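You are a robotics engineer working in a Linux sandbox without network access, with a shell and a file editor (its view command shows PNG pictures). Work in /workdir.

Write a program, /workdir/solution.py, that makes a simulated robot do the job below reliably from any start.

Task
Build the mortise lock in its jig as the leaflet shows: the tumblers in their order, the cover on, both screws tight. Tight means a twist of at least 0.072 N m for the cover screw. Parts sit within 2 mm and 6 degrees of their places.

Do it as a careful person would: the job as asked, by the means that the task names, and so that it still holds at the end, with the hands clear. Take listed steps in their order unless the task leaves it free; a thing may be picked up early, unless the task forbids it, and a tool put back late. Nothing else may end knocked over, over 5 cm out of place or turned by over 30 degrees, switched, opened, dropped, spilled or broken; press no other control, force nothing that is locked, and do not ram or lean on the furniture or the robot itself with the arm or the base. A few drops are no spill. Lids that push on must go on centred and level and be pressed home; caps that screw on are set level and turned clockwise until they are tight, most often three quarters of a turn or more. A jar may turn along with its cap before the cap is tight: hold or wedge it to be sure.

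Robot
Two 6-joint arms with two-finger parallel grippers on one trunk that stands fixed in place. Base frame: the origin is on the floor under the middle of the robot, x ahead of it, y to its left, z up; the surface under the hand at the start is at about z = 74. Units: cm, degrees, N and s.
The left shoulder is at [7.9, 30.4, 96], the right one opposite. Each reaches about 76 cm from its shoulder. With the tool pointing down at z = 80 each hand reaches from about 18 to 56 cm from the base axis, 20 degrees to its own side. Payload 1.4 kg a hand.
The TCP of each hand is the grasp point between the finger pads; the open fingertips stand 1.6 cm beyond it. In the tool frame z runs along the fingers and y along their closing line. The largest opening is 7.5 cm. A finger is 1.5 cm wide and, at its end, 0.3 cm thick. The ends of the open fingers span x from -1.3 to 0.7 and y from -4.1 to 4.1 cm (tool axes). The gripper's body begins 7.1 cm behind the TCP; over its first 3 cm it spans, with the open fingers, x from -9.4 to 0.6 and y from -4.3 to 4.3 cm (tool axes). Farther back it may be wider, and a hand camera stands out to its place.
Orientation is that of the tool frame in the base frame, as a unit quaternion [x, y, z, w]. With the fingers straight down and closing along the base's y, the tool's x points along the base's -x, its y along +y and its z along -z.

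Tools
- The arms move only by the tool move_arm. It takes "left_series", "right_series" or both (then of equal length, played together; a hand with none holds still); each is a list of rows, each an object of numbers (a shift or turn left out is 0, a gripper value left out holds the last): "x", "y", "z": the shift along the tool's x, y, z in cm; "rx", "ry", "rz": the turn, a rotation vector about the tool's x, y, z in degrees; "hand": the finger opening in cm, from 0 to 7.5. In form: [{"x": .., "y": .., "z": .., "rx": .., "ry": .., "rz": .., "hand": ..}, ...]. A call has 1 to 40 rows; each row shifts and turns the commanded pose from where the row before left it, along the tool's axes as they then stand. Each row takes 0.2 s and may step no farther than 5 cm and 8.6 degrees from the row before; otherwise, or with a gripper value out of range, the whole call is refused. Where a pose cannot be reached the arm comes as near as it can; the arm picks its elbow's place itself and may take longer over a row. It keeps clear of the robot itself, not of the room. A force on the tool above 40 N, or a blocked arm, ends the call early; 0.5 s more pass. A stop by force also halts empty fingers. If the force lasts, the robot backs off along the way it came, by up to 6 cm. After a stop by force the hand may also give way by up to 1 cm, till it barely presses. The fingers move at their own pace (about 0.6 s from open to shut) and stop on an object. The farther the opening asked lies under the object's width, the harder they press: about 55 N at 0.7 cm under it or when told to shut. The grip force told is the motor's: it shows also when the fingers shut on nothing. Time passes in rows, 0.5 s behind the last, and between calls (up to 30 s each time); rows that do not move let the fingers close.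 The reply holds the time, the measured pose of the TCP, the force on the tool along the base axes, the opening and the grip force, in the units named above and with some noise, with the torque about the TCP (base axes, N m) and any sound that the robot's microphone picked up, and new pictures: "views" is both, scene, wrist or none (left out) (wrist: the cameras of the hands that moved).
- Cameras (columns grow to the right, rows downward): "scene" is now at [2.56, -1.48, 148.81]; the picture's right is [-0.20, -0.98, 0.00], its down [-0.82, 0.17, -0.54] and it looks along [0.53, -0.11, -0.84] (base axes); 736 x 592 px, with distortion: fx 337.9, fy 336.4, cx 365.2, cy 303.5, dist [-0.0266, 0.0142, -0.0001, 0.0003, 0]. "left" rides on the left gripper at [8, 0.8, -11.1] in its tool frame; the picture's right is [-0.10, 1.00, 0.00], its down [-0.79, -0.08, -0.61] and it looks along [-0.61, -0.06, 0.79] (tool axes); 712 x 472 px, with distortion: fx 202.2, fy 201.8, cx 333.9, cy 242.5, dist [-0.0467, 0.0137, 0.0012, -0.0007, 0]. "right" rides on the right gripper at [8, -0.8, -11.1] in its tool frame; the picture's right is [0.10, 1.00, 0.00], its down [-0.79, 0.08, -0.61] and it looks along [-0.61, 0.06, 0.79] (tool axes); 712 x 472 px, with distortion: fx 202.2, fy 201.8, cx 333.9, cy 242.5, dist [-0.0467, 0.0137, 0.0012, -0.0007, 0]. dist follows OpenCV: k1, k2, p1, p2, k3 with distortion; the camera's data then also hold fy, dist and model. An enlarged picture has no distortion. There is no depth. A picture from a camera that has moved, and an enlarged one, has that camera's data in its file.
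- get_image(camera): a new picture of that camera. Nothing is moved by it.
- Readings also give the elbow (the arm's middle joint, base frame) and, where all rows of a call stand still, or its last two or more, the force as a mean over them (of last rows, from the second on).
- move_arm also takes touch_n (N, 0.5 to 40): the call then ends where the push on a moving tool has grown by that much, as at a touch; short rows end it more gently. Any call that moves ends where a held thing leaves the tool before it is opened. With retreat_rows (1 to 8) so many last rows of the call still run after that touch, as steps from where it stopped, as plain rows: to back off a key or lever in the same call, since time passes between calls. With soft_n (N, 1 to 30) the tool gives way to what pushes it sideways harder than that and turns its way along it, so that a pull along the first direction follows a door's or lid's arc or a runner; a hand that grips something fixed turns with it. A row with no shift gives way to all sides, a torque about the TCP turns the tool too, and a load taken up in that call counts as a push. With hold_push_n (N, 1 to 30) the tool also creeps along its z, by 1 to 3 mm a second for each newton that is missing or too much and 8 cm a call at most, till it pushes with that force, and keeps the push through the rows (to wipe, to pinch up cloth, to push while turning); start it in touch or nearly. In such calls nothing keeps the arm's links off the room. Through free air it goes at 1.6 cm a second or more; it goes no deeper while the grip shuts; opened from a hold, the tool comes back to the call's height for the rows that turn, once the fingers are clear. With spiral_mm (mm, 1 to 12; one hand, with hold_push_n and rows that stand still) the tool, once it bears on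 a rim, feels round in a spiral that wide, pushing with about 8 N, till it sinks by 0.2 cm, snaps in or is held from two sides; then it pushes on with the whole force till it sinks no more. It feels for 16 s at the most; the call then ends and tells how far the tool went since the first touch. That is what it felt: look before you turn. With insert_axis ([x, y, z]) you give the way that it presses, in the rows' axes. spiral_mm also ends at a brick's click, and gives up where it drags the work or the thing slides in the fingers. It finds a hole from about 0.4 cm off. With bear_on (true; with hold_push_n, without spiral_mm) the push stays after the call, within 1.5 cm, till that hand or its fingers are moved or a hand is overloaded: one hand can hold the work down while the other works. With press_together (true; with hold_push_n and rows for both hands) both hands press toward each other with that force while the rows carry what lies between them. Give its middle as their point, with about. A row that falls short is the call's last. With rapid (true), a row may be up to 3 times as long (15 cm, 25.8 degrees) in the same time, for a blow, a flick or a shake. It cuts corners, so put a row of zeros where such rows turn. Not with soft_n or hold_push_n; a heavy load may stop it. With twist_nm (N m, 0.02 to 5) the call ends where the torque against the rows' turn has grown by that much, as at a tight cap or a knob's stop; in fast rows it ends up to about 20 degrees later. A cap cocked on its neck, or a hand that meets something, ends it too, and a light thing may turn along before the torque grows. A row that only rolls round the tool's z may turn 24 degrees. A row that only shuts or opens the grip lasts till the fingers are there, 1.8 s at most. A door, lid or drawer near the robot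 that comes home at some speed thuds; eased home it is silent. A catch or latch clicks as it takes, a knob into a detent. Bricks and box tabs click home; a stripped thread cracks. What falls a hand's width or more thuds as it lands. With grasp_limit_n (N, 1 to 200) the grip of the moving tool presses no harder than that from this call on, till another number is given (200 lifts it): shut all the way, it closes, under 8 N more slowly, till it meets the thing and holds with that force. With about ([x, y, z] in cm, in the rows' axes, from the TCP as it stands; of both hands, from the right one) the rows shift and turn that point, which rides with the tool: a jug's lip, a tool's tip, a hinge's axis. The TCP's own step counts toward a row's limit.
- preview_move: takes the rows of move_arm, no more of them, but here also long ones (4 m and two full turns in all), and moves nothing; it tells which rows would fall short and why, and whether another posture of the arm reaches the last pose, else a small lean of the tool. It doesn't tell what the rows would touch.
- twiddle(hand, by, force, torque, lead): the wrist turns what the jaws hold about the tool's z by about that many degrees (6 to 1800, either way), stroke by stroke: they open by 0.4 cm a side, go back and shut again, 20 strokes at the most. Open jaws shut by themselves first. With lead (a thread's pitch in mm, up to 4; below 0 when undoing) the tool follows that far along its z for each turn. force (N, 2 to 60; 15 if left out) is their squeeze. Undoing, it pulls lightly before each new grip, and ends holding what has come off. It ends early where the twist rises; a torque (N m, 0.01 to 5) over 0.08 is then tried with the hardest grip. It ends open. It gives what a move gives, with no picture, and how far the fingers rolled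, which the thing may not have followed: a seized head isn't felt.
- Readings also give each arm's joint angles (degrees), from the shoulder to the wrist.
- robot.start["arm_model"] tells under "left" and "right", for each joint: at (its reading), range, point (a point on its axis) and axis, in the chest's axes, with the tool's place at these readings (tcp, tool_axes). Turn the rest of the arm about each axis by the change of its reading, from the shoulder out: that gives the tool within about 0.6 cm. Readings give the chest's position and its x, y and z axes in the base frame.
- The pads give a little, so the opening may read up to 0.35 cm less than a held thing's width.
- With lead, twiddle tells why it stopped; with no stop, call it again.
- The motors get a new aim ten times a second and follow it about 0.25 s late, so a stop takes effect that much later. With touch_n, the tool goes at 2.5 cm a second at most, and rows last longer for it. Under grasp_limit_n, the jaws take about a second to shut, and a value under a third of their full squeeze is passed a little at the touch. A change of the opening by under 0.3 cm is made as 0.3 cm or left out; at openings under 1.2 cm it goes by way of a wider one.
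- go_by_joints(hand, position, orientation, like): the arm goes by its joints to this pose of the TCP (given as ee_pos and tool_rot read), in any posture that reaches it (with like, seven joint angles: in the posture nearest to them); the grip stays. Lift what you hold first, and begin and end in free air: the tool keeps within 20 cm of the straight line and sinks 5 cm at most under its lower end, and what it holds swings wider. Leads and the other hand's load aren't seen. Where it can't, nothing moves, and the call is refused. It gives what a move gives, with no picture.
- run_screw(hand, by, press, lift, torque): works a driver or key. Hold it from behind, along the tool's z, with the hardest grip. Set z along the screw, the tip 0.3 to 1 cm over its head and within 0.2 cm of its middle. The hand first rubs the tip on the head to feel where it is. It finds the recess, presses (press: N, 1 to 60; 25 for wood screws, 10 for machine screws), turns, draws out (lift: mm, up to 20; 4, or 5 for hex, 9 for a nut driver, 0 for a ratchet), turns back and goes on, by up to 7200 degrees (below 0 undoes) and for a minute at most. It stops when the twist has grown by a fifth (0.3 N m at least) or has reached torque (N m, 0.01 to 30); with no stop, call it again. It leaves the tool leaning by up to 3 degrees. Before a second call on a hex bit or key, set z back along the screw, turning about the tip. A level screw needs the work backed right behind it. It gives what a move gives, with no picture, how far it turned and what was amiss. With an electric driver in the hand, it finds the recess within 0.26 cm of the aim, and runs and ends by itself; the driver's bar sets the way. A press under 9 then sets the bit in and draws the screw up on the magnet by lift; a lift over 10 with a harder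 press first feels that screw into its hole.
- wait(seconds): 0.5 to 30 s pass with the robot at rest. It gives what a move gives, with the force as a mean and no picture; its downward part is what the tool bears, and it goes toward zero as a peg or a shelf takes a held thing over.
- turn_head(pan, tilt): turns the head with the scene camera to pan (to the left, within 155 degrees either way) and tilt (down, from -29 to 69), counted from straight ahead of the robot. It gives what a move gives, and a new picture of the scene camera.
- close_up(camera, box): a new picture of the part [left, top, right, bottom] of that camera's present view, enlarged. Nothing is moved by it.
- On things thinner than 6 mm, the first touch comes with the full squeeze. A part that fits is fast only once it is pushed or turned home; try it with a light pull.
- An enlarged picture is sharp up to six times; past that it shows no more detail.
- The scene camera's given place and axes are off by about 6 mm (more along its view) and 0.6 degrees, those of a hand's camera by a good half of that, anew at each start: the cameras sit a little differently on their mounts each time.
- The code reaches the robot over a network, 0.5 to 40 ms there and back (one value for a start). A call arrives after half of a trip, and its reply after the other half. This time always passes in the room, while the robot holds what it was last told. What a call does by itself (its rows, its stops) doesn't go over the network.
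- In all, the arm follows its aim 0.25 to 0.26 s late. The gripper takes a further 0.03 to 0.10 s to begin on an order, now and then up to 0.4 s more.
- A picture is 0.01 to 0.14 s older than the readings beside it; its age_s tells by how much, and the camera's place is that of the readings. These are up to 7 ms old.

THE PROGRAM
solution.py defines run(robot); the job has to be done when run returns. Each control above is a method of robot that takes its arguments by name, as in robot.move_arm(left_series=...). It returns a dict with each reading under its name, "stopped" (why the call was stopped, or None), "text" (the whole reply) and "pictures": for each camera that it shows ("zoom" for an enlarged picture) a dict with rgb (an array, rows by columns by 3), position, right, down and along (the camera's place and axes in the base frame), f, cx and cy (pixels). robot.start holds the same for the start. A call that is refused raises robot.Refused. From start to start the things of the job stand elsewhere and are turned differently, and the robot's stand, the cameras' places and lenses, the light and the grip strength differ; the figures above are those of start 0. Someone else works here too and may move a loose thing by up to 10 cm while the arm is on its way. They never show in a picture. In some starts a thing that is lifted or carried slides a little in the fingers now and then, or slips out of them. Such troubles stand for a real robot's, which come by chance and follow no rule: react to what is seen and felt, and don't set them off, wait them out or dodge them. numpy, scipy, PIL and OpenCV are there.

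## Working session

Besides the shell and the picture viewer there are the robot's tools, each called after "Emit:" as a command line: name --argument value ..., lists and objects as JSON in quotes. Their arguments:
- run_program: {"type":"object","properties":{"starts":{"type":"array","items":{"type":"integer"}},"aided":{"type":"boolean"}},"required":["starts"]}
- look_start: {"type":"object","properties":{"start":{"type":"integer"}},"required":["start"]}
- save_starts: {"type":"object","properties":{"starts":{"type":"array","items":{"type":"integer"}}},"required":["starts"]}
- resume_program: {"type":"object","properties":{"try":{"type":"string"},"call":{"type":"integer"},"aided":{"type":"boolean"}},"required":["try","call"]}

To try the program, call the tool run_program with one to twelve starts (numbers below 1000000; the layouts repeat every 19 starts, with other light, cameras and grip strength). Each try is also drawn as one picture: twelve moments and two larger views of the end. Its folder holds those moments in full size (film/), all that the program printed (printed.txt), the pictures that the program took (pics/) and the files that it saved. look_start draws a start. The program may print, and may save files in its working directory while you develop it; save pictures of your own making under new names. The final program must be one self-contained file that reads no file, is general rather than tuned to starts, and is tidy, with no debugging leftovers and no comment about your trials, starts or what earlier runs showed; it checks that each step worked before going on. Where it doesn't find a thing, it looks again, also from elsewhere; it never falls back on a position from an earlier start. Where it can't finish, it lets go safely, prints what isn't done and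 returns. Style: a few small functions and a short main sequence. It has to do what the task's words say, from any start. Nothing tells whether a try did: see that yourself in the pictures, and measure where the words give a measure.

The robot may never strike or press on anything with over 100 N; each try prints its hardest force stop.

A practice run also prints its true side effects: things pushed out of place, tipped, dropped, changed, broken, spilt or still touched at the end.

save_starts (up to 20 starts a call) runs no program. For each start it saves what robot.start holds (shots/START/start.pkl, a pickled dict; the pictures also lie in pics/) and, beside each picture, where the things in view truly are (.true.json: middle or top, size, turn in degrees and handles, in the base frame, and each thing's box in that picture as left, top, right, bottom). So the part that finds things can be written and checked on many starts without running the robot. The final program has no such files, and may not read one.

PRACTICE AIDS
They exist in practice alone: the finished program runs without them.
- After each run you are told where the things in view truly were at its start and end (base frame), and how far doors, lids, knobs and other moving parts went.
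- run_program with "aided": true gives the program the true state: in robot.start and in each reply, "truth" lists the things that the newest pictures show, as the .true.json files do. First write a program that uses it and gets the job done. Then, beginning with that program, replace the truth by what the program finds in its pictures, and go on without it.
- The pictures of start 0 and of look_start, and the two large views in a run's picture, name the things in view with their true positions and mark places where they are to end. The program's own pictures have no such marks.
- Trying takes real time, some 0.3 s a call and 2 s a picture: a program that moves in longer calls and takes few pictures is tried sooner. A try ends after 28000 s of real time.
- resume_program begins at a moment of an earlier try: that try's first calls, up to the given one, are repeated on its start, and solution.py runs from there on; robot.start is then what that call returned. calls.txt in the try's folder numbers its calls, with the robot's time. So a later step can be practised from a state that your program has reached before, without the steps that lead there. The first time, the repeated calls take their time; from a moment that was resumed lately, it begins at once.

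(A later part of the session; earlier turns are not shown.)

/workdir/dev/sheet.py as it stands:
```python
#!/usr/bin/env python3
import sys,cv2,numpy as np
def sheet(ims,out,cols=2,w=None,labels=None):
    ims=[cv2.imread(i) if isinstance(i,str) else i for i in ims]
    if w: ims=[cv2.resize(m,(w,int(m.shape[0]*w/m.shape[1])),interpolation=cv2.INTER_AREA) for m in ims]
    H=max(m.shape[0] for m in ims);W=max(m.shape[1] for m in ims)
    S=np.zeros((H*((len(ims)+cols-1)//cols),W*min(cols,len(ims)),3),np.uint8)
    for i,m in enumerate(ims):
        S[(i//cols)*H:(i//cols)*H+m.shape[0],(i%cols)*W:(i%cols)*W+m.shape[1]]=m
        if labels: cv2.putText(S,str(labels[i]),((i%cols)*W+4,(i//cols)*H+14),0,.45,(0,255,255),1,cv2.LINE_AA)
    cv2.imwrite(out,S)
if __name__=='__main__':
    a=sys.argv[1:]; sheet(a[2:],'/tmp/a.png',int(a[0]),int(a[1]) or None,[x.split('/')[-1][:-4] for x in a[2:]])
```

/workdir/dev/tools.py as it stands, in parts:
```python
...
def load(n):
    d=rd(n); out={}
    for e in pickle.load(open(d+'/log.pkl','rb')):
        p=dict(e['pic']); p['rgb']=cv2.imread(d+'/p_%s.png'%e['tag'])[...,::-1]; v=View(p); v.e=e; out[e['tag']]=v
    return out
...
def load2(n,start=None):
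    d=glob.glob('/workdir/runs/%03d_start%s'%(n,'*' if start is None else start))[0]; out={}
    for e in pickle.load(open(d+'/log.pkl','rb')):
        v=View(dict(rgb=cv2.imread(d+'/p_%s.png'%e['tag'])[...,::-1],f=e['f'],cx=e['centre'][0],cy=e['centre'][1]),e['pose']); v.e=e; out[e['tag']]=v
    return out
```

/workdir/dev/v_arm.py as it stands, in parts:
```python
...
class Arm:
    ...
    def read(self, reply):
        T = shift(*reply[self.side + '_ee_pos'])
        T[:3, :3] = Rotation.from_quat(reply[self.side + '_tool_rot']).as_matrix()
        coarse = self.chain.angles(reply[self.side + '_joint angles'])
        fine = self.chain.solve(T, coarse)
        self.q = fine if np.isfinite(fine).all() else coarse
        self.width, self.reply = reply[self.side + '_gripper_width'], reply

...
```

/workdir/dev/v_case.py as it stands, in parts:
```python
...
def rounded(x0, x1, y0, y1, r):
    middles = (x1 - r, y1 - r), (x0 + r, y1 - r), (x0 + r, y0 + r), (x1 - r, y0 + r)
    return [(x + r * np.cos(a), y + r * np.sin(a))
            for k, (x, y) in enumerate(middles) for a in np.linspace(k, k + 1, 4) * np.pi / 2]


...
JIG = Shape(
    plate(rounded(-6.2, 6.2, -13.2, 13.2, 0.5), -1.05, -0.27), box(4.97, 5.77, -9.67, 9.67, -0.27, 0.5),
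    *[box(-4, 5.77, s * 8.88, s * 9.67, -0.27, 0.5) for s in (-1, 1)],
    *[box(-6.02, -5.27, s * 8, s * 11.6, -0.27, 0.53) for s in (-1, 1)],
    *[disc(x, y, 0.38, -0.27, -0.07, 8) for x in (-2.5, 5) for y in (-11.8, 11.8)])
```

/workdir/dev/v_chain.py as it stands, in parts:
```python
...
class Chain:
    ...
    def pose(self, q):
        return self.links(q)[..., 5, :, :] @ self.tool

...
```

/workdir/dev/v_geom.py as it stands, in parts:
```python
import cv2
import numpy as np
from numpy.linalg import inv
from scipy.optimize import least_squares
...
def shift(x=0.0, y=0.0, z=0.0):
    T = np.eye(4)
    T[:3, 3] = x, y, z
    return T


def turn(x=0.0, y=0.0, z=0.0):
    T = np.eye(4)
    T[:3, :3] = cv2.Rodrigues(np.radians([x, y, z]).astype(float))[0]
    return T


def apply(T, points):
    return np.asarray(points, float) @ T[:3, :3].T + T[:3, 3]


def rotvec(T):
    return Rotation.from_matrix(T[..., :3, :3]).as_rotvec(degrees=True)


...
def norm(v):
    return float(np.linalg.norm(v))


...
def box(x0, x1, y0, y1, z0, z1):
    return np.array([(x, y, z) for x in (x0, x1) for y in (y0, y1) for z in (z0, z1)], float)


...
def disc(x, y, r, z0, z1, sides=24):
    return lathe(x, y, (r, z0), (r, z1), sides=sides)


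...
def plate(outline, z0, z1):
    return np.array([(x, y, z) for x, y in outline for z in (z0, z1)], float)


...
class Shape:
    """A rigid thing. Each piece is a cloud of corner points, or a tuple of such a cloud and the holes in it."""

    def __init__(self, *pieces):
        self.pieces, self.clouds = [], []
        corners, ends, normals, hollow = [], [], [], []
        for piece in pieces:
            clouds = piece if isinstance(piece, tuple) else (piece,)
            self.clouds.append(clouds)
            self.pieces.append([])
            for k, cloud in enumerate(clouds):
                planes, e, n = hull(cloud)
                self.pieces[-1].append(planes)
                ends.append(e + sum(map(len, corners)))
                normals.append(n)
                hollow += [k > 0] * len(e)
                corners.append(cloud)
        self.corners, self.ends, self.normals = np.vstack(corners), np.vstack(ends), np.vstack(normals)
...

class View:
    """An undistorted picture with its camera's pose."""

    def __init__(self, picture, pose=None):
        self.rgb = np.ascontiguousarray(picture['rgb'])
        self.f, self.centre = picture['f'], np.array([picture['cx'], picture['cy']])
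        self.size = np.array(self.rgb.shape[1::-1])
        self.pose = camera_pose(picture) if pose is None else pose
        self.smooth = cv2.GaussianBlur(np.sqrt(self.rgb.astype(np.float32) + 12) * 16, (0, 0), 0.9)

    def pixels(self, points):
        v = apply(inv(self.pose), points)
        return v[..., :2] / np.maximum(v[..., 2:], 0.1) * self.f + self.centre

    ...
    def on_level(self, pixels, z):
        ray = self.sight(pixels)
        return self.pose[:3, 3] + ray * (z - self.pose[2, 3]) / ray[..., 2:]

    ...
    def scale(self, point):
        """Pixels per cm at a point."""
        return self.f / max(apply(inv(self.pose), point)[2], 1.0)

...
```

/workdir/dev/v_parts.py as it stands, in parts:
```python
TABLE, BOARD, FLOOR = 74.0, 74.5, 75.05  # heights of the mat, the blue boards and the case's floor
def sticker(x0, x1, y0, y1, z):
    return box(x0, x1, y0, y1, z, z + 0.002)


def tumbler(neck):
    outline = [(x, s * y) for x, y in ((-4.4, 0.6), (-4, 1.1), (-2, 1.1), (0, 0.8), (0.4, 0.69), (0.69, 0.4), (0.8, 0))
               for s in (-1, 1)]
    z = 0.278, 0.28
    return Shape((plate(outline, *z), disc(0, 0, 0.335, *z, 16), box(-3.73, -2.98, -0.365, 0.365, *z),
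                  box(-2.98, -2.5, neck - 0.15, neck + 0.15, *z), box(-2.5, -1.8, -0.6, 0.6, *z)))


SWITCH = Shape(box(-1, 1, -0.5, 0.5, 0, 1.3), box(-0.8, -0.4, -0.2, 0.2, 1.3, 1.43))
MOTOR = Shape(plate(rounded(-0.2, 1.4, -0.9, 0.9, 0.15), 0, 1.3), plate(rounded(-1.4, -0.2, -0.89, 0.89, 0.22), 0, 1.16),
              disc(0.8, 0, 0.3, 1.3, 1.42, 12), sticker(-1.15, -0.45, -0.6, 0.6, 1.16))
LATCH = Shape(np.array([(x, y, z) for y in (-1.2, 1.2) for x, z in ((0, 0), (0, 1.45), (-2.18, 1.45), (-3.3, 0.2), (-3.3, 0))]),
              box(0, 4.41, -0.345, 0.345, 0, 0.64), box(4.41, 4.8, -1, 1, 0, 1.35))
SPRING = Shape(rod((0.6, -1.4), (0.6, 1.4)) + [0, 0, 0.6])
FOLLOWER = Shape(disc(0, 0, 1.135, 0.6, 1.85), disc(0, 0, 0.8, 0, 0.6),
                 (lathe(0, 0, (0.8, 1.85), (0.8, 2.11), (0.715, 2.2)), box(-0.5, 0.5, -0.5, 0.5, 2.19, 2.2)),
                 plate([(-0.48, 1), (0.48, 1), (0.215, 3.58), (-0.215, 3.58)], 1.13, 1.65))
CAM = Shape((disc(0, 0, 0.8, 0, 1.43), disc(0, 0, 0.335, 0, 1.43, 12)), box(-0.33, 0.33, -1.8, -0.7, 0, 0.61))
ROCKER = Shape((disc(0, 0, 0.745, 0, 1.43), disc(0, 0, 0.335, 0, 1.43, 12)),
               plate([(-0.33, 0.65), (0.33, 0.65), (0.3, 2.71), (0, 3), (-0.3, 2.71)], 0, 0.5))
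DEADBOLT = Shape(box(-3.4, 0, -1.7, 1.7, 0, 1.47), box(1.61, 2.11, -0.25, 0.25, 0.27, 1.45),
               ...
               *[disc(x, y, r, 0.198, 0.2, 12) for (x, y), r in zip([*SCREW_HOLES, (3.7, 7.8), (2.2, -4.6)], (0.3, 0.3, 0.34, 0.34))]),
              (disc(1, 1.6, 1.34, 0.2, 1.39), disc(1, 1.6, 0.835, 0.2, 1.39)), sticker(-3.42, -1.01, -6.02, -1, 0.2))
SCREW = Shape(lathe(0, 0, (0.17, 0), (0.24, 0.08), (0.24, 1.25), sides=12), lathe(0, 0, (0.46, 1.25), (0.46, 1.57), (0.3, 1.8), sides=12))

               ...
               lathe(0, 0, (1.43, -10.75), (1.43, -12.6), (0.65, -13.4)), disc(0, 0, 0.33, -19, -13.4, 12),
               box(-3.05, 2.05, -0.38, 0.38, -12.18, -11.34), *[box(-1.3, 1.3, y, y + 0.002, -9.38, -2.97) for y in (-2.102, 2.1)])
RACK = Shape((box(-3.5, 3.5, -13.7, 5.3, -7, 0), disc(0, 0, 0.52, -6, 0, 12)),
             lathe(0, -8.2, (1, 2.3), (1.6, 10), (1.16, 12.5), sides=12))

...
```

View /tmp/a.png

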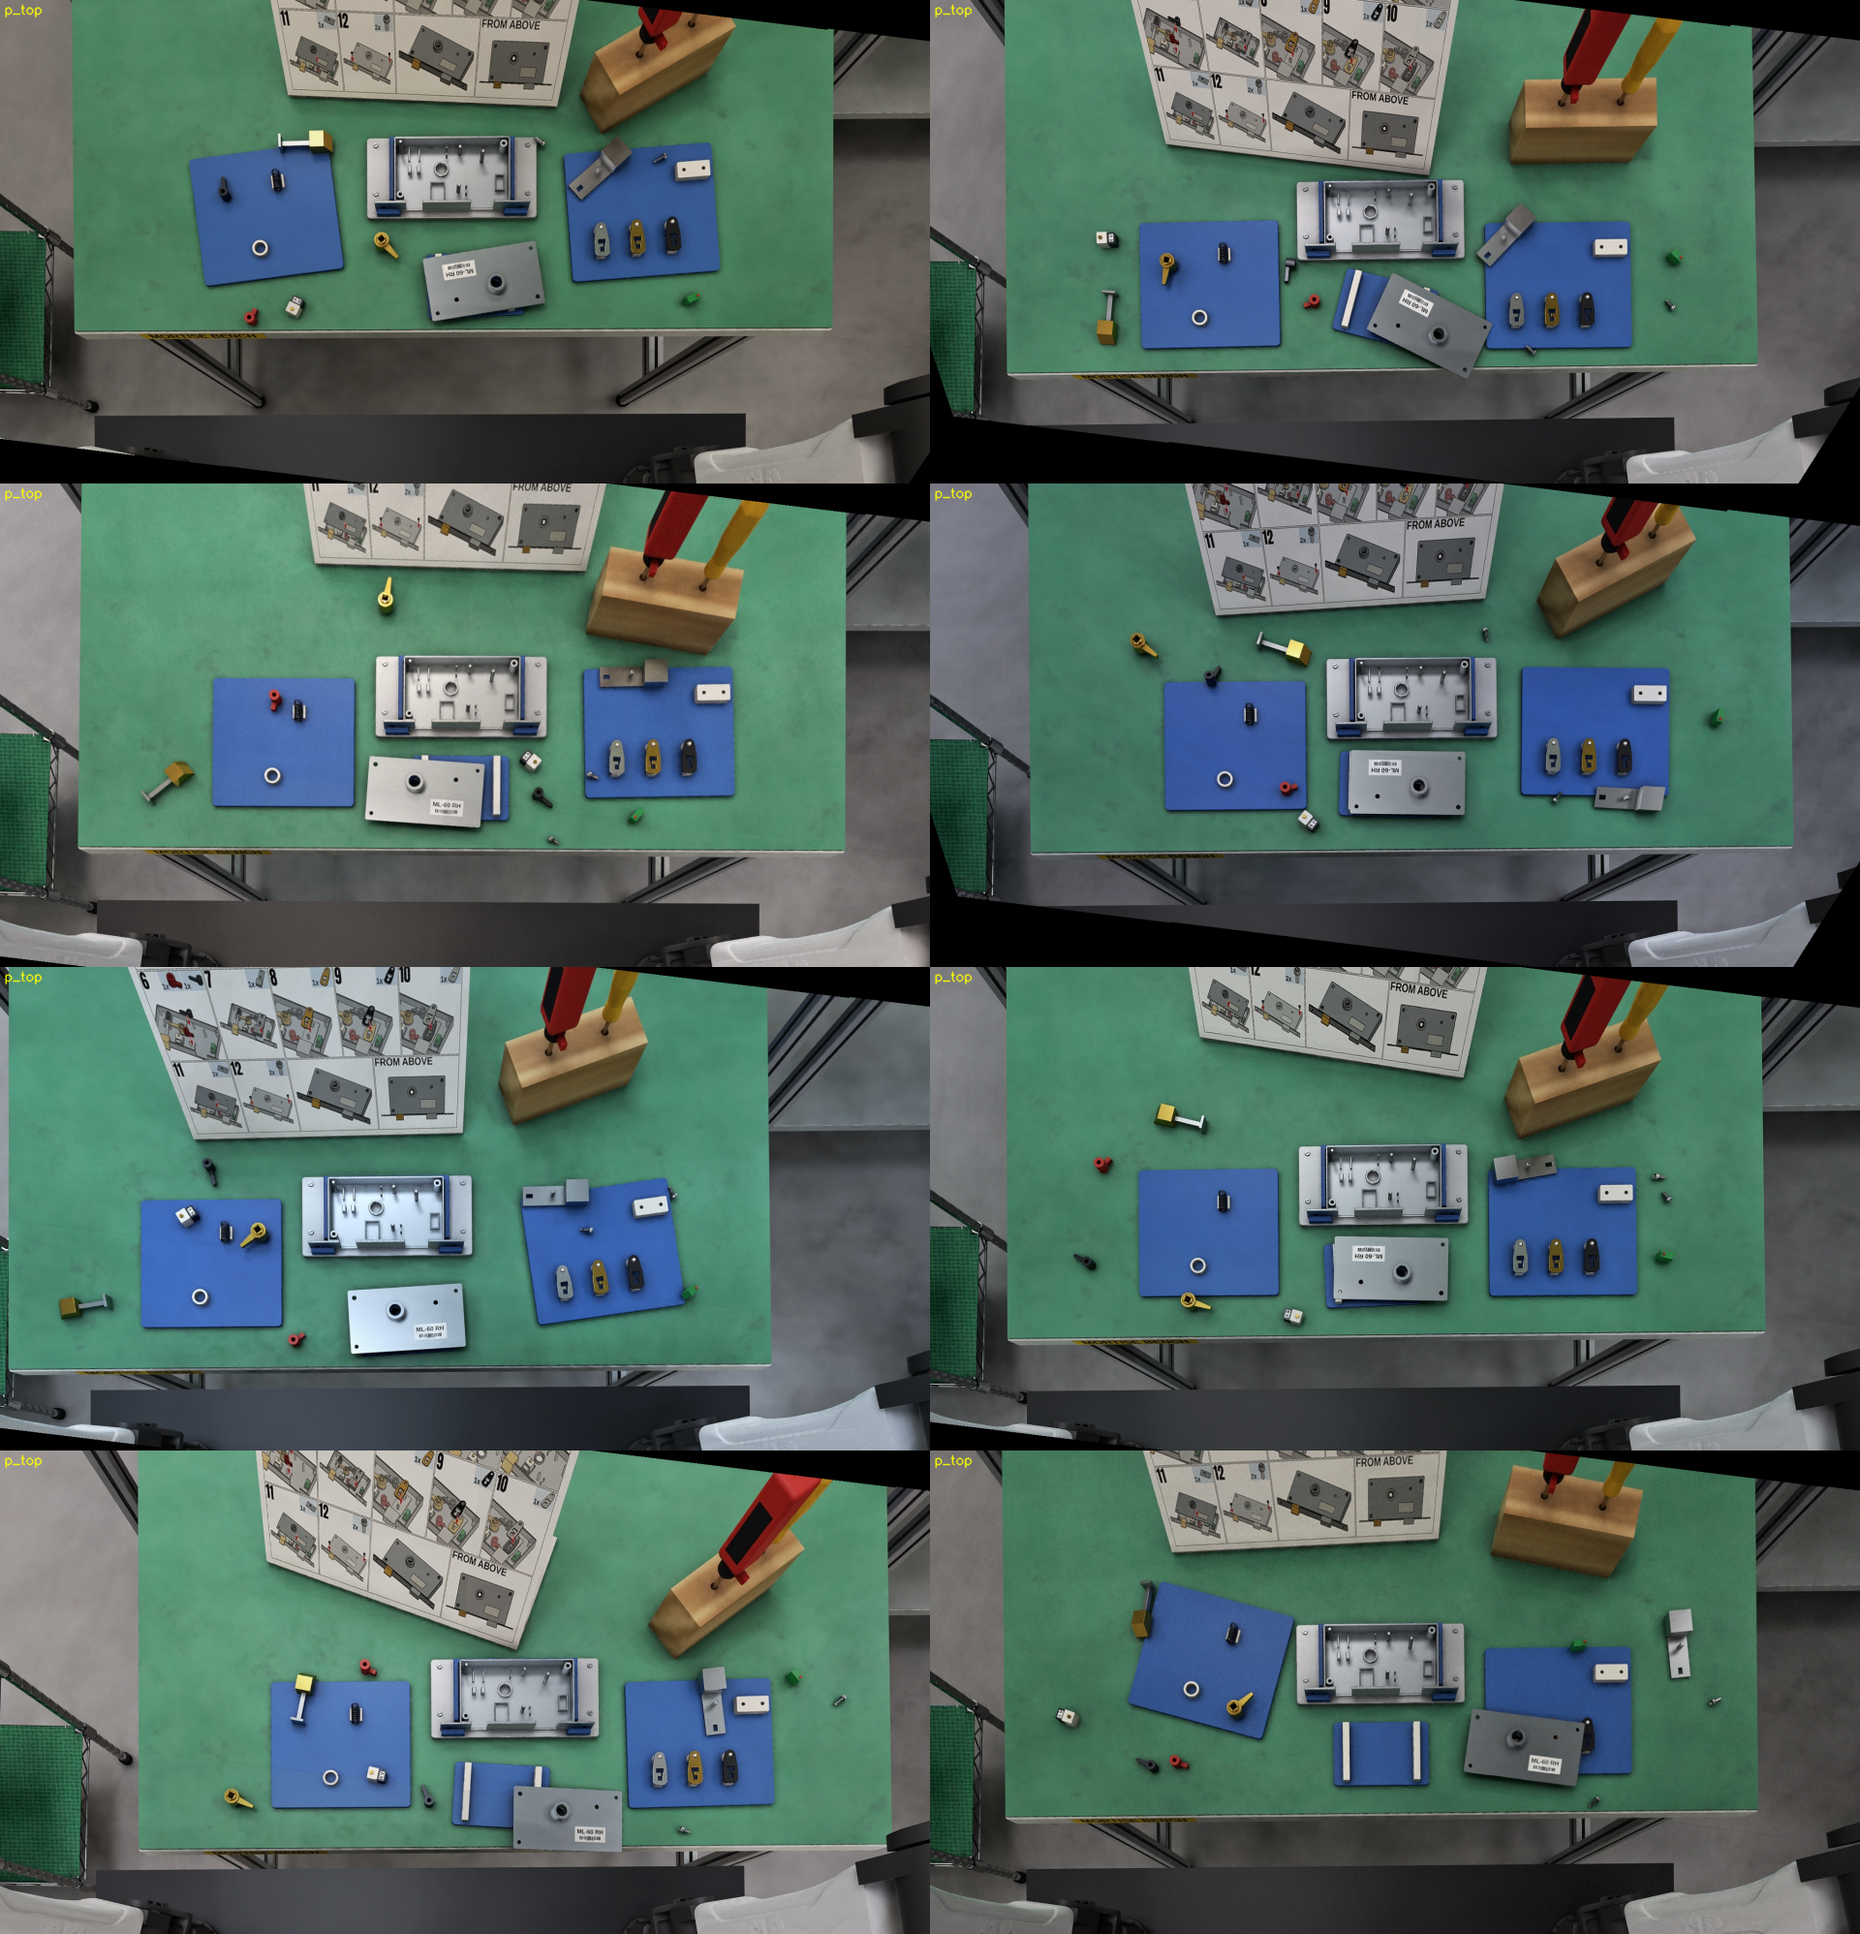

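```bash
cd /workdir/dev; cat >> tools.py <<'E'

def tops():
    out={}
    for d in sorted(glob.glob('/workdir/runs/01[4-6]_start*')):
        n,s=os.path.basename(d).split('_start'); out[int(s)]=lambda n=int(n),s=s: load2(n,s)['top']
    return out
def truth(s):
    out={}
    for f in glob.glob('/workdir/shots/%d/**/*.true.json'%(s%19),recursive=True):
        for t in json.load(open(f))['things']:
            k=t['name']
            if k in out and np.linalg.norm(np.subtract(out[k]['centre'],t['centre']))>1: k+='2'
            out[k]=t
    return out
E
cat > t_a.py <<'E'
from tools import *
for s,get in tops().items():
    v=get(); tr=truth(s); im=cv2.blur(v.rgb,(3,3)).astype(float)
    l=np.log(im+8); uv=np.dstack([l[...,0]-l[...,1],l[...,2]-l[...,1]])
    mat=(uv[...,0]<-.25)&(uv[...,1]<-.1); brd=(uv[...,1]>.25)&(uv[...,0]<-.2)
    m=np.median(uv[mat],0); g=np.median(l[...,1][mat])
    row='%d mat %s %.0f board %s |'%(s,m.round(2),np.exp(g),(np.median(uv[brd],0)-m).round(2))
    for k,off in (('bolt switch',0),('throw cam',0),('return rocker',0),('mortise cover',0),('spindle follower',0)):
        if k not in tr: continue
        p=v.pixels(np.array(tr[k]['centre'])).astype(int); r=22
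        a=uv[p[1]-r:p[1]+r,p[0]-r:p[0]+r].reshape(-1,2)-m; L=l[p[1]-r:p[1]+r,p[0]-r:p[0]+r,1].ravel()-g
        key={'bolt switch':a[:,1],'throw cam':-a[:,0],'return rocker':L,'mortise cover':-L,'spindle follower':a[:,1]}[k]
        i=np.argsort(key)[:150]
        row+=' %s %s %.1f'%(k.split()[1][:3],np.median(a[i],0).round(2),np.median(L[i]))
    print(row)
E
python3 t_a.py
```

```text
19 mat [-0.48 -0.29] 151 board [0.1  0.72] | swi [-0.78 -0.52] -0.7 cam [1.7  0.34] -2.1 roc [0.05 0.12] -1.8 cov [0.45 0.28] -0.1 fol [ 0.7  -0.54] -0.1
20 mat [-0.48 -0.25] 129 board [0.09 0.73] | swi [-0.53 -0.38] -0.1 cam [1.74 0.35] -2.0 roc [0.24 0.25] -1.9 cov [0.5  0.24] 0.7 fol [ 0.6  -0.22] -0.5
21 mat [-0.49 -0.3 ] 133 board [0.07 0.75] | swi [-0.74 -0.51] -0.6 cam [1.67 0.04] -1.8 roc [0.32 0.63] -1.9 cov [0.47 0.28] 0.1 fol [ 0.31 -0.82] -0.8
22 mat [-0.5  -0.24] 135 board [0.1  0.73] | swi [-0.81 -0.54] -0.6 cam [1.47 0.18] -1.0 roc [0.09 0.11] -1.8 cov [0.51 0.23] 0.5 fol [ 0.79 -0.67] -0.3
23 mat [-0.47 -0.24] 152 board [0.09 0.7 ] | swi [-0.48 -0.38] -0.4 cam [1.71 0.18] -2.0 roc [0.27 0.13] -1.8 cov [0.48 0.21] 0.3 fol [ 0.61 -0.49] 0.1
24 mat [-0.53 -0.18] 126 board [0.1  0.74] | swi [-0.78 -0.52] -0.7 cam [1.56 0.22] -1.7 roc [0.14 0.13] -1.7 cov [0.51 0.21] 0.4 fol [ 0.52 -0.79] -0.8
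25 mat [-0.56 -0.18] 147 board [0.08 0.71] | swi [-0.46 -0.37] -0.1 cam [1.4  0.18] -1.5 roc [0.16 0.22] -1.9 cov [0.46 0.27] 0.4 fol [ 0.75 -0.67] -0.4
26 mat [-0.54 -0.23] 134 board [0.08 0.73] | swi [-0.81 -0.52] -0.8 cam [1.52 0.16] -0.8 roc [0.42 0.29] -1.1 cov [0.53 0.23] 0.5 fol [ 0.72 -0.53] -0.2
27 mat [-0.47 -0.22] 150 board [0.09 0.66] | swi [-0.82 -0.55] -0.6 cam [1.64 0.14] -1.9 roc [0.34 0.27] -0.7 cov [0.42 0.26] -0.0 fol [ 0.74 -0.75] -1.0
28 mat [-0.51 -0.26] 120 board [0.1  0.74] | swi [-0.5  -0.38] 0.0 cam [1.66 0.13] -1.9 roc [0.45 0.27] -1.1 cov [0.46 0.26] -0.2 fol [ 0.75 -0.62] -0.2
29 mat [-0.53 -0.22] 125 board [0.08 0.76] | swi [-0.44 -0.36] -0.6 cam [1.57 0.02] -1.8 roc [0.02 0.22] -1.9 cov [0.52 0.23] 0.6 fol [ 0.75 -0.63] 0.2
30 mat [-0.47 -0.25] 162 board [0.07 0.7 ] | swi [-0.82 -0.53] -0.7 cam [1.35 0.18] -0.8 roc [0.04 0.89] -2.1 cov [0.46 0.25] 0.3 fol [ 0.47 -0.82] -0.8
31 mat [-0.5  -0.25] 140 board [0.1  0.71] | swi [-0.53 -0.39] -0.1 cam [0.52 0.  ] -1.1 roc [0.17 0.89] -2.2 cov [0.45 0.25] 0.0 fol [ 0.14 -0.5 ] -1.2
32 mat [-0.51 -0.23] 173 board [0.08 0.7 ] | swi [-0.8  -0.53] -0.6 cam [1.59 0.06] -1.7 roc [0.41 0.34] -1.6 cov [0.47 0.26] 0.1 fol [ 0.68 -0.57] -0.2
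```

```bash
cd /workdir/dev; cat > t_a.py <<'E'
from tools import *
exec(open('v_case.py').read());exec(open('v_parts.py').read())
# leaflet: corners in 'mid' of run 13 start 0
v=load2(13,0)['mid']
px=np.array([[850-736,372],[1246-736,352],[1265-736,44],[800-736,64]],float)
def f(x):
    T=shift(x[0],x[1],x[6])@turn(z=x[2])@turn(y=x[3])
    P=apply(T,[[0,x[4]/2,0],[0,-x[4]/2,0],[0,-x[4]/2,x[5]],[0,x[4]/2,x[5]]])
    return np.r_[(v.pixels(P)-px).ravel(),(x[6]-74.3)*10]
r=least_squares(f,[60,-3,0,25,42,30,74]);print(r.x,r.fun)
for s in (0,3,8): print({k:(t['centre'],t['size'],t['yaw'],t['tilt']) for k,t in truth(s).items() if not any(w in k for w in ('tumbler','bolt','screw ','cam','rocker','motor','follower'))})
E
python3 t_a.py
```

```text
[56.852 -5.779 -3.734 31.357 42.102 30.079 74.3  ] [ 0.07   0.458  0.017 -0.471 -0.013  0.568 -0.061 -0.554  0.   ]
{'mortise cover': ([29.0, -20.2, 76.1], [17.6, 9.8, 1.4], 73.0, 5), 'cover screw': ([26.8, -37.0, 74.6], [0.9, 0.9, 1.8], -178.0, 101), 'cover screw2': ([45.1, -39.7, 74.8], [0.9, 0.9, 1.8], -82.0, 80), 'electric cross screwdriver': ([58.5, -41.5, 89.9], [4.2, 4.2, 13.4], -88.0, 0)}
{'mortise cover': ([33.2, -12.6, 76.1], [17.6, 9.8, 1.4], 65.0, 5), 'cover screw': ([29.7, -28.4, 74.6], [0.9, 0.9, 1.8], 134.0, 102), 'cover screw2': ([36.6, -50.7, 74.3], [0.9, 0.9, 1.8], -23.0, 80), 'cover plate rest': ([36.4, -5.6, 74.7], [15.0, 10.0, 1.5], -105.0, 0)}
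{'mortise cover': ([26.1, -23.2, 75.7], [17.6, 9.8, 1.4], -91.0, 6), 'cover screw': ([24.5, -41.7, 74.3], [0.9, 0.9, 1.8], -163.0, 80), 'cover screw2': ([44.9, -66.3, 74.3], [0.9, 0.9, 1.8], 73.0, 80), 'cover plate rest': ([30.2, -12.7, 74.7], [15.0, 10.0, 1.5], -94.0, 0), 'latch parts board': ([38.5, 12.5, 74.5], [22.0, 20.0, 1.1], -90.0, 0)}
```

```bash
cd /workdir/dev; python3 - <<'E'
s=open('v_geom.py').read()
s=s.replace("import cv2\nimport numpy as np\n","from functools import cached_property\nfrom itertools import product\n\nimport cv2\nimport numpy as np\n")
s=s.replace('''    """A rigid thing. Each piece is a cloud of corner points, or a tuple of such a cloud and the holes in it."""

    def __init__(self, *pieces):
        self.pieces, self.clouds = [], []
''','''    """A rigid thing. Each piece is a cloud of corner points, or a tuple of such a cloud and the holes in it.

    colours names each piece's colour; the last name also goes for the remaining pieces.
    """

    def __init__(self, *pieces, colours='steel'):
        self.colours = (colours.split() + colours.split()[-1:] * len(pieces))[:len(pieces)]
        self.pieces, self.clouds = [], []
''')
s=s.replace('''class View:
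    """An undistorted picture with its camera's pose."""
''','''# log(red / green) and log(blue / green) of the colours on the bench
HUES = dict(mat=(-0.49, -0.25), blue=(-0.4, 0.47), grey=(0, 0), green=(-1.0, -0.62), red=(0.9, -0.1), gold=(0.15, -0.6))


class View:
    """An undistorted picture with its camera's pose."""
''')
s=s.replace('''        self.smooth = cv2.GaussianBlur(np.sqrt(self.rgb.astype(np.float32) + 12) * 16, (0, 0), 0.9)
''','''
    @cached_property
    def smooth(self):
        return cv2.GaussianBlur(np.sqrt(self.rgb.astype(np.float32) + 12) * 16, (0, 0), 0.9)

    @cached_property
    def colours(self):
        """A mask for each colour's name; a speck is a small grey thing that stands out from what it lies on."""
        rgb = cv2.GaussianBlur(self.rgb, (0, 0), 0.8)
        log, light = np.log(rgb + np.float32(8)), rgb.max(2)
        u, v = log[..., 0] - log[..., 1], log[..., 2] - log[..., 1]
        nearest = np.argmin([(u - a) ** 2 + (v - b) ** 2 for a, b in HUES.values()], 0)
        masks = {name: nearest == k for k, name in enumerate(HUES)}
        black = (light < 45) & (nearest < 3) | masks['grey'] & (light < 80)
        ground = cv2.medianBlur(rgb, int(min(1.3 * self.scale(self.on_level(self.size / 2, TABLE)), 100)) * 2 + 1)
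        odd = np.abs(log - np.log(ground + np.float32(8))).max(2) > 0.25
        return dict(masks, black=black, white=masks['grey'] & (light > 140), steel=masks['grey'] & (light > 50),
                    speck=(masks['grey'] | black) & odd & (light < 200))
''')
open('v_geom.py','w').write(s)
s=open('v_case.py').read()
s=s.replace("""    plate(rounded(-6.2, 6.2, -13.2, 13.2, 0.5), -1.05, -0.27), box(4.97, 5.77, -9.67, 9.67, -0.27, 0.5),
""","""    plate(rounded(-6.2, 6.2, -13.2, 13.2, 0.5), -1.05, -0.27),
    *[disc(x, y, 0.38, -0.27, -0.07, 8) for x in (-2.5, 5) for y in (-11.8, 11.8)], box(4.97, 5.77, -9.67, 9.67, -0.27, 0.5),
""").replace("""for s in (-1, 1)],
    *[disc(x, y, 0.38, -0.27, -0.07, 8) for x in (-2.5, 5) for y in (-11.8, 11.8)])""","""for s in (-1, 1)], colours='steel ' * 5 + 'blue')""")
open('v_case.py','w').write(s)
s=open('v_parts.py').read()
s=s.replace("def tumbler(neck):","def tumbler(neck, colour):").replace("box(-2.5, -1.8, -0.6, 0.6, *z)))","box(-2.5, -1.8, -0.6, 0.6, *z)), colours=colour)")
s=s.replace("0.2, 1.3, 1.43))","0.2, 1.3, 1.43), colours='green red')")
s=s.replace("sticker(-1.15, -0.45, -0.6, 0.6, 1.16))","sticker(-1.15, -0.45, -0.6, 0.6, 1.16), colours='steel black gold steel')")
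s=s.replace("box(4.41, 4.8, -1, 1, 0, 1.35))","box(4.41, 4.8, -1, 1, 0, 1.35), colours='gold steel')")
s=s.replace("+ [0, 0, 0.6])","+ [0, 0, 0.6], colours='black')")
s=s.replace("1.13, 1.65))","1.13, 1.65), colours='gold')")
s=s.replace("-0.7, 0, 0.61))","-0.7, 0, 0.61), colours='red')")
s=s.replace("(-0.3, 2.71)], 0, 0.5))","(-0.3, 2.71)], 0, 0.5), colours='black')")
s=s.replace("sticker(-3.42, -1.01, -6.02, -1, 0.2))","sticker(-3.42, -1.01, -6.02, -1, 0.2),\n              colours='steel steel white')")
s=s.replace("(0.3, 1.8), sides=12))","(0.3, 1.8), sides=12),\n              colours='speck')")
s=s.replace("for y in (-2.102, 2.1)])","for y in (-2.102, 2.1)],\n               colours='red black steel red black')")
s=s.replace("(1.16, 12.5), sides=12))","(1.16, 12.5), sides=12), colours='gold')\nLEAFLET = Shape(apply(turn(y=31), box(0, 0.3, -21, 21, 0, 30)) + [0, 0, 0.2])")
open('v_parts.py','w').write(s)
E
cat >> v_scene.py <<'E'


def paint(view, shape, T, origin=(0, 0), size=None):
    """A patch of the view in which each piece of a placed shape bears its number from 1, its holes 255."""
    labels = np.zeros(tuple(view.size if size is None else size)[::-1], np.uint8)
    for k, clouds in enumerate(shape.clouds):
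        for hole, cloud in enumerate(clouds):
            outline = cv2.convexHull(np.round((view.pixels(apply(T, cloud)) - origin) * 8).clip(-1e6, 1e6).astype(np.int32))
            cv2.fillConvexPoly(labels, outline, 255 if hole else k + 1, shift=3)
    return labels


def stencil(view, shape, T, shrink):
    """Weights for each of a shape's colours: positive where it should show, negative in a ring around the shape."""
    pixels, rim = view.pixels(apply(T, shape.corners)), int(0.3 * view.scale(T[:3, 3])) + 1
    origin = (pixels.min(0).clip(-view.size) - rim) // shrink * shrink
    size = ((pixels.max(0).clip(0, 2 * view.size) + rim - origin) // shrink + 1).clip(1).astype(int)
    labels = paint(view, shape, T, origin, size * shrink)
    ring = (cv2.dilate(labels, np.ones((2 * rim + 1,) * 2)) > 0) & (labels == 0)
    areas = {name: np.isin(labels, [k + 1 for k, c in enumerate(shape.colours) if c == name]) for name in set(shape.colours)}
    total = sum(np.sqrt(area.sum()) for area in areas.values()) + 1e-6
    weights = {name: area / (np.sqrt(area.sum()) * total + 1e-6) - 0.6 * ring / (ring.sum() + 1) for name, area in areas.items()}
    return origin // shrink, {name: shrunk(w, shrink) * shrink ** 2 for name, w in weights.items()}


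def shrunk(image, shrink):
    return cv2.resize(image.astype(np.float32), None, fx=1 / shrink, fy=1 / shrink, interpolation=cv2.INTER_AREA)


def colour_match(view, masks, shape, T, reach=0.0, shrink=1):
    """The best level shift, within reach cm, of a placed shape over the (shrunk) masks of a view, and its score."""
    origin, weights = stencil(view, shape, T, shrink)
    r, total = int(reach * view.scale(T[:3, 3]) / shrink), 0
    for name, w in weights.items():
        patch = cv2.warpAffine(masks[name], np.c_[np.eye(2), r - origin], np.add(w.shape[::-1], 2 * r), flags=cv2.INTER_NEAREST)
        total = total + cv2.matchTemplate(patch, w, cv2.TM_CCORR)
    _, score, _, at = cv2.minMaxLoc(total)
    middle = apply(T, shape.middle)
    return score, shift(*view.on_level(view.pixels(middle) + (np.array(at) - r) * shrink, middle[2]) - middle) @ T


def lying(shape, attitude, x, y, level):
    """The pose of a shape that rests on a level in that attitude, with its middle at x, y."""
    turned = apply(attitude, np.vstack([shape.corners, shape.middle]))
    return shift(x - turned[-1, 0], y - turned[-1, 1], level - turned[:-1, 2].min()) @ attitude


def scan(top, masks, shape, attitudes, level, count=5):
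    """The likeliest poses of a shape in an overhead view, by its colours alone."""
    shrink = int(np.clip(shape.radius / 1.2, 2, 7))
    masks = {name: shrunk(masks[name], shrink) for name in set(shape.colours)}
    clues = cv2.blur(masks[shape.colours[0]], (4, 4)) > 0.6
    spots = top.on_level(np.argwhere(clues)[:, ::-1] * shrink, level + shape.middle[2])[:, :2]
    cell = (top.pose[2, 3] - TABLE) / 3
    cells, found = np.round(spots / cell), []
    for key in np.unique(cells, axis=0):
        low, high = (f(spots[(cells == key).all(1)], 0) for f in (np.min, np.max))
        reach = (high - low).max() / 2 + shape.radius * 0.7
        found += [colour_match(top, masks, shape, lying(shape, turn(z=yaw) @ attitude, *(low + high) / 2, level), reach, shrink)
                  for attitude in attitudes for yaw in range(0, 360, 12)]
    best = []
    for _, T in sorted(found, key=lambda f: -f[0]):
        if len(best) < count and not any(alike(shape, T, U, 1.5, 30) for U in best):
            best.append(T)
    return [max((colour_match(top, masks, shape, around(shape, T, turn(z=a)), 0.2 + shape.radius / 5, shrink) for a in range(-6, 7, 3)),
                key=lambda f: f[0]) for T in best]


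def around(shape, T, rotation):
    """A placed shape's pose after a turn about its middle."""
    middle = apply(T, shape.middle)
    return shift(*middle) @ rotation @ shift(*-middle) @ T


def alike(shape, T, U, distance, angle):
    return norm(apply(T, shape.middle) - apply(U, shape.middle)) < distance and norm(rotvec(inv(T) @ U)) < angle
E
cat > alld.py <<'E'
from tools import *
for n in 'v_geom v_case v_parts v_chain v_arm v_scene'.split(): exec(open(n+'.py').read())
import tools; tools.View=View
E
cat > t_a.py <<'E'
from alld import *
ims=[]
pal=dict(mat=(60,110,60),blue=(140,70,40),grey=(128,128,128),green=(0,255,0),red=(0,0,255),gold=(0,220,255),black=(0,0,0),white=(255,255,255),speck=(255,0,255))
for s in (21,25):
    v=tops()[s](); t=time.time(); c=v.colours; print(time.time()-t)
    im=np.zeros_like(v.rgb)
    for k,col in pal.items():
        im[c[k]]=col
        if k=='white': im0=im.copy()
    ims.append(np.vstack([im0[230:800,100:1800]] if s==25 else [im0[230:800,100:1800],im[230:800,100:1800]]))
cv2.imwrite('/tmp/a.png',np.vstack(ims))
E
python3 t_a.py
```

```text
0.6432948112487793
0.4431579113006592
```

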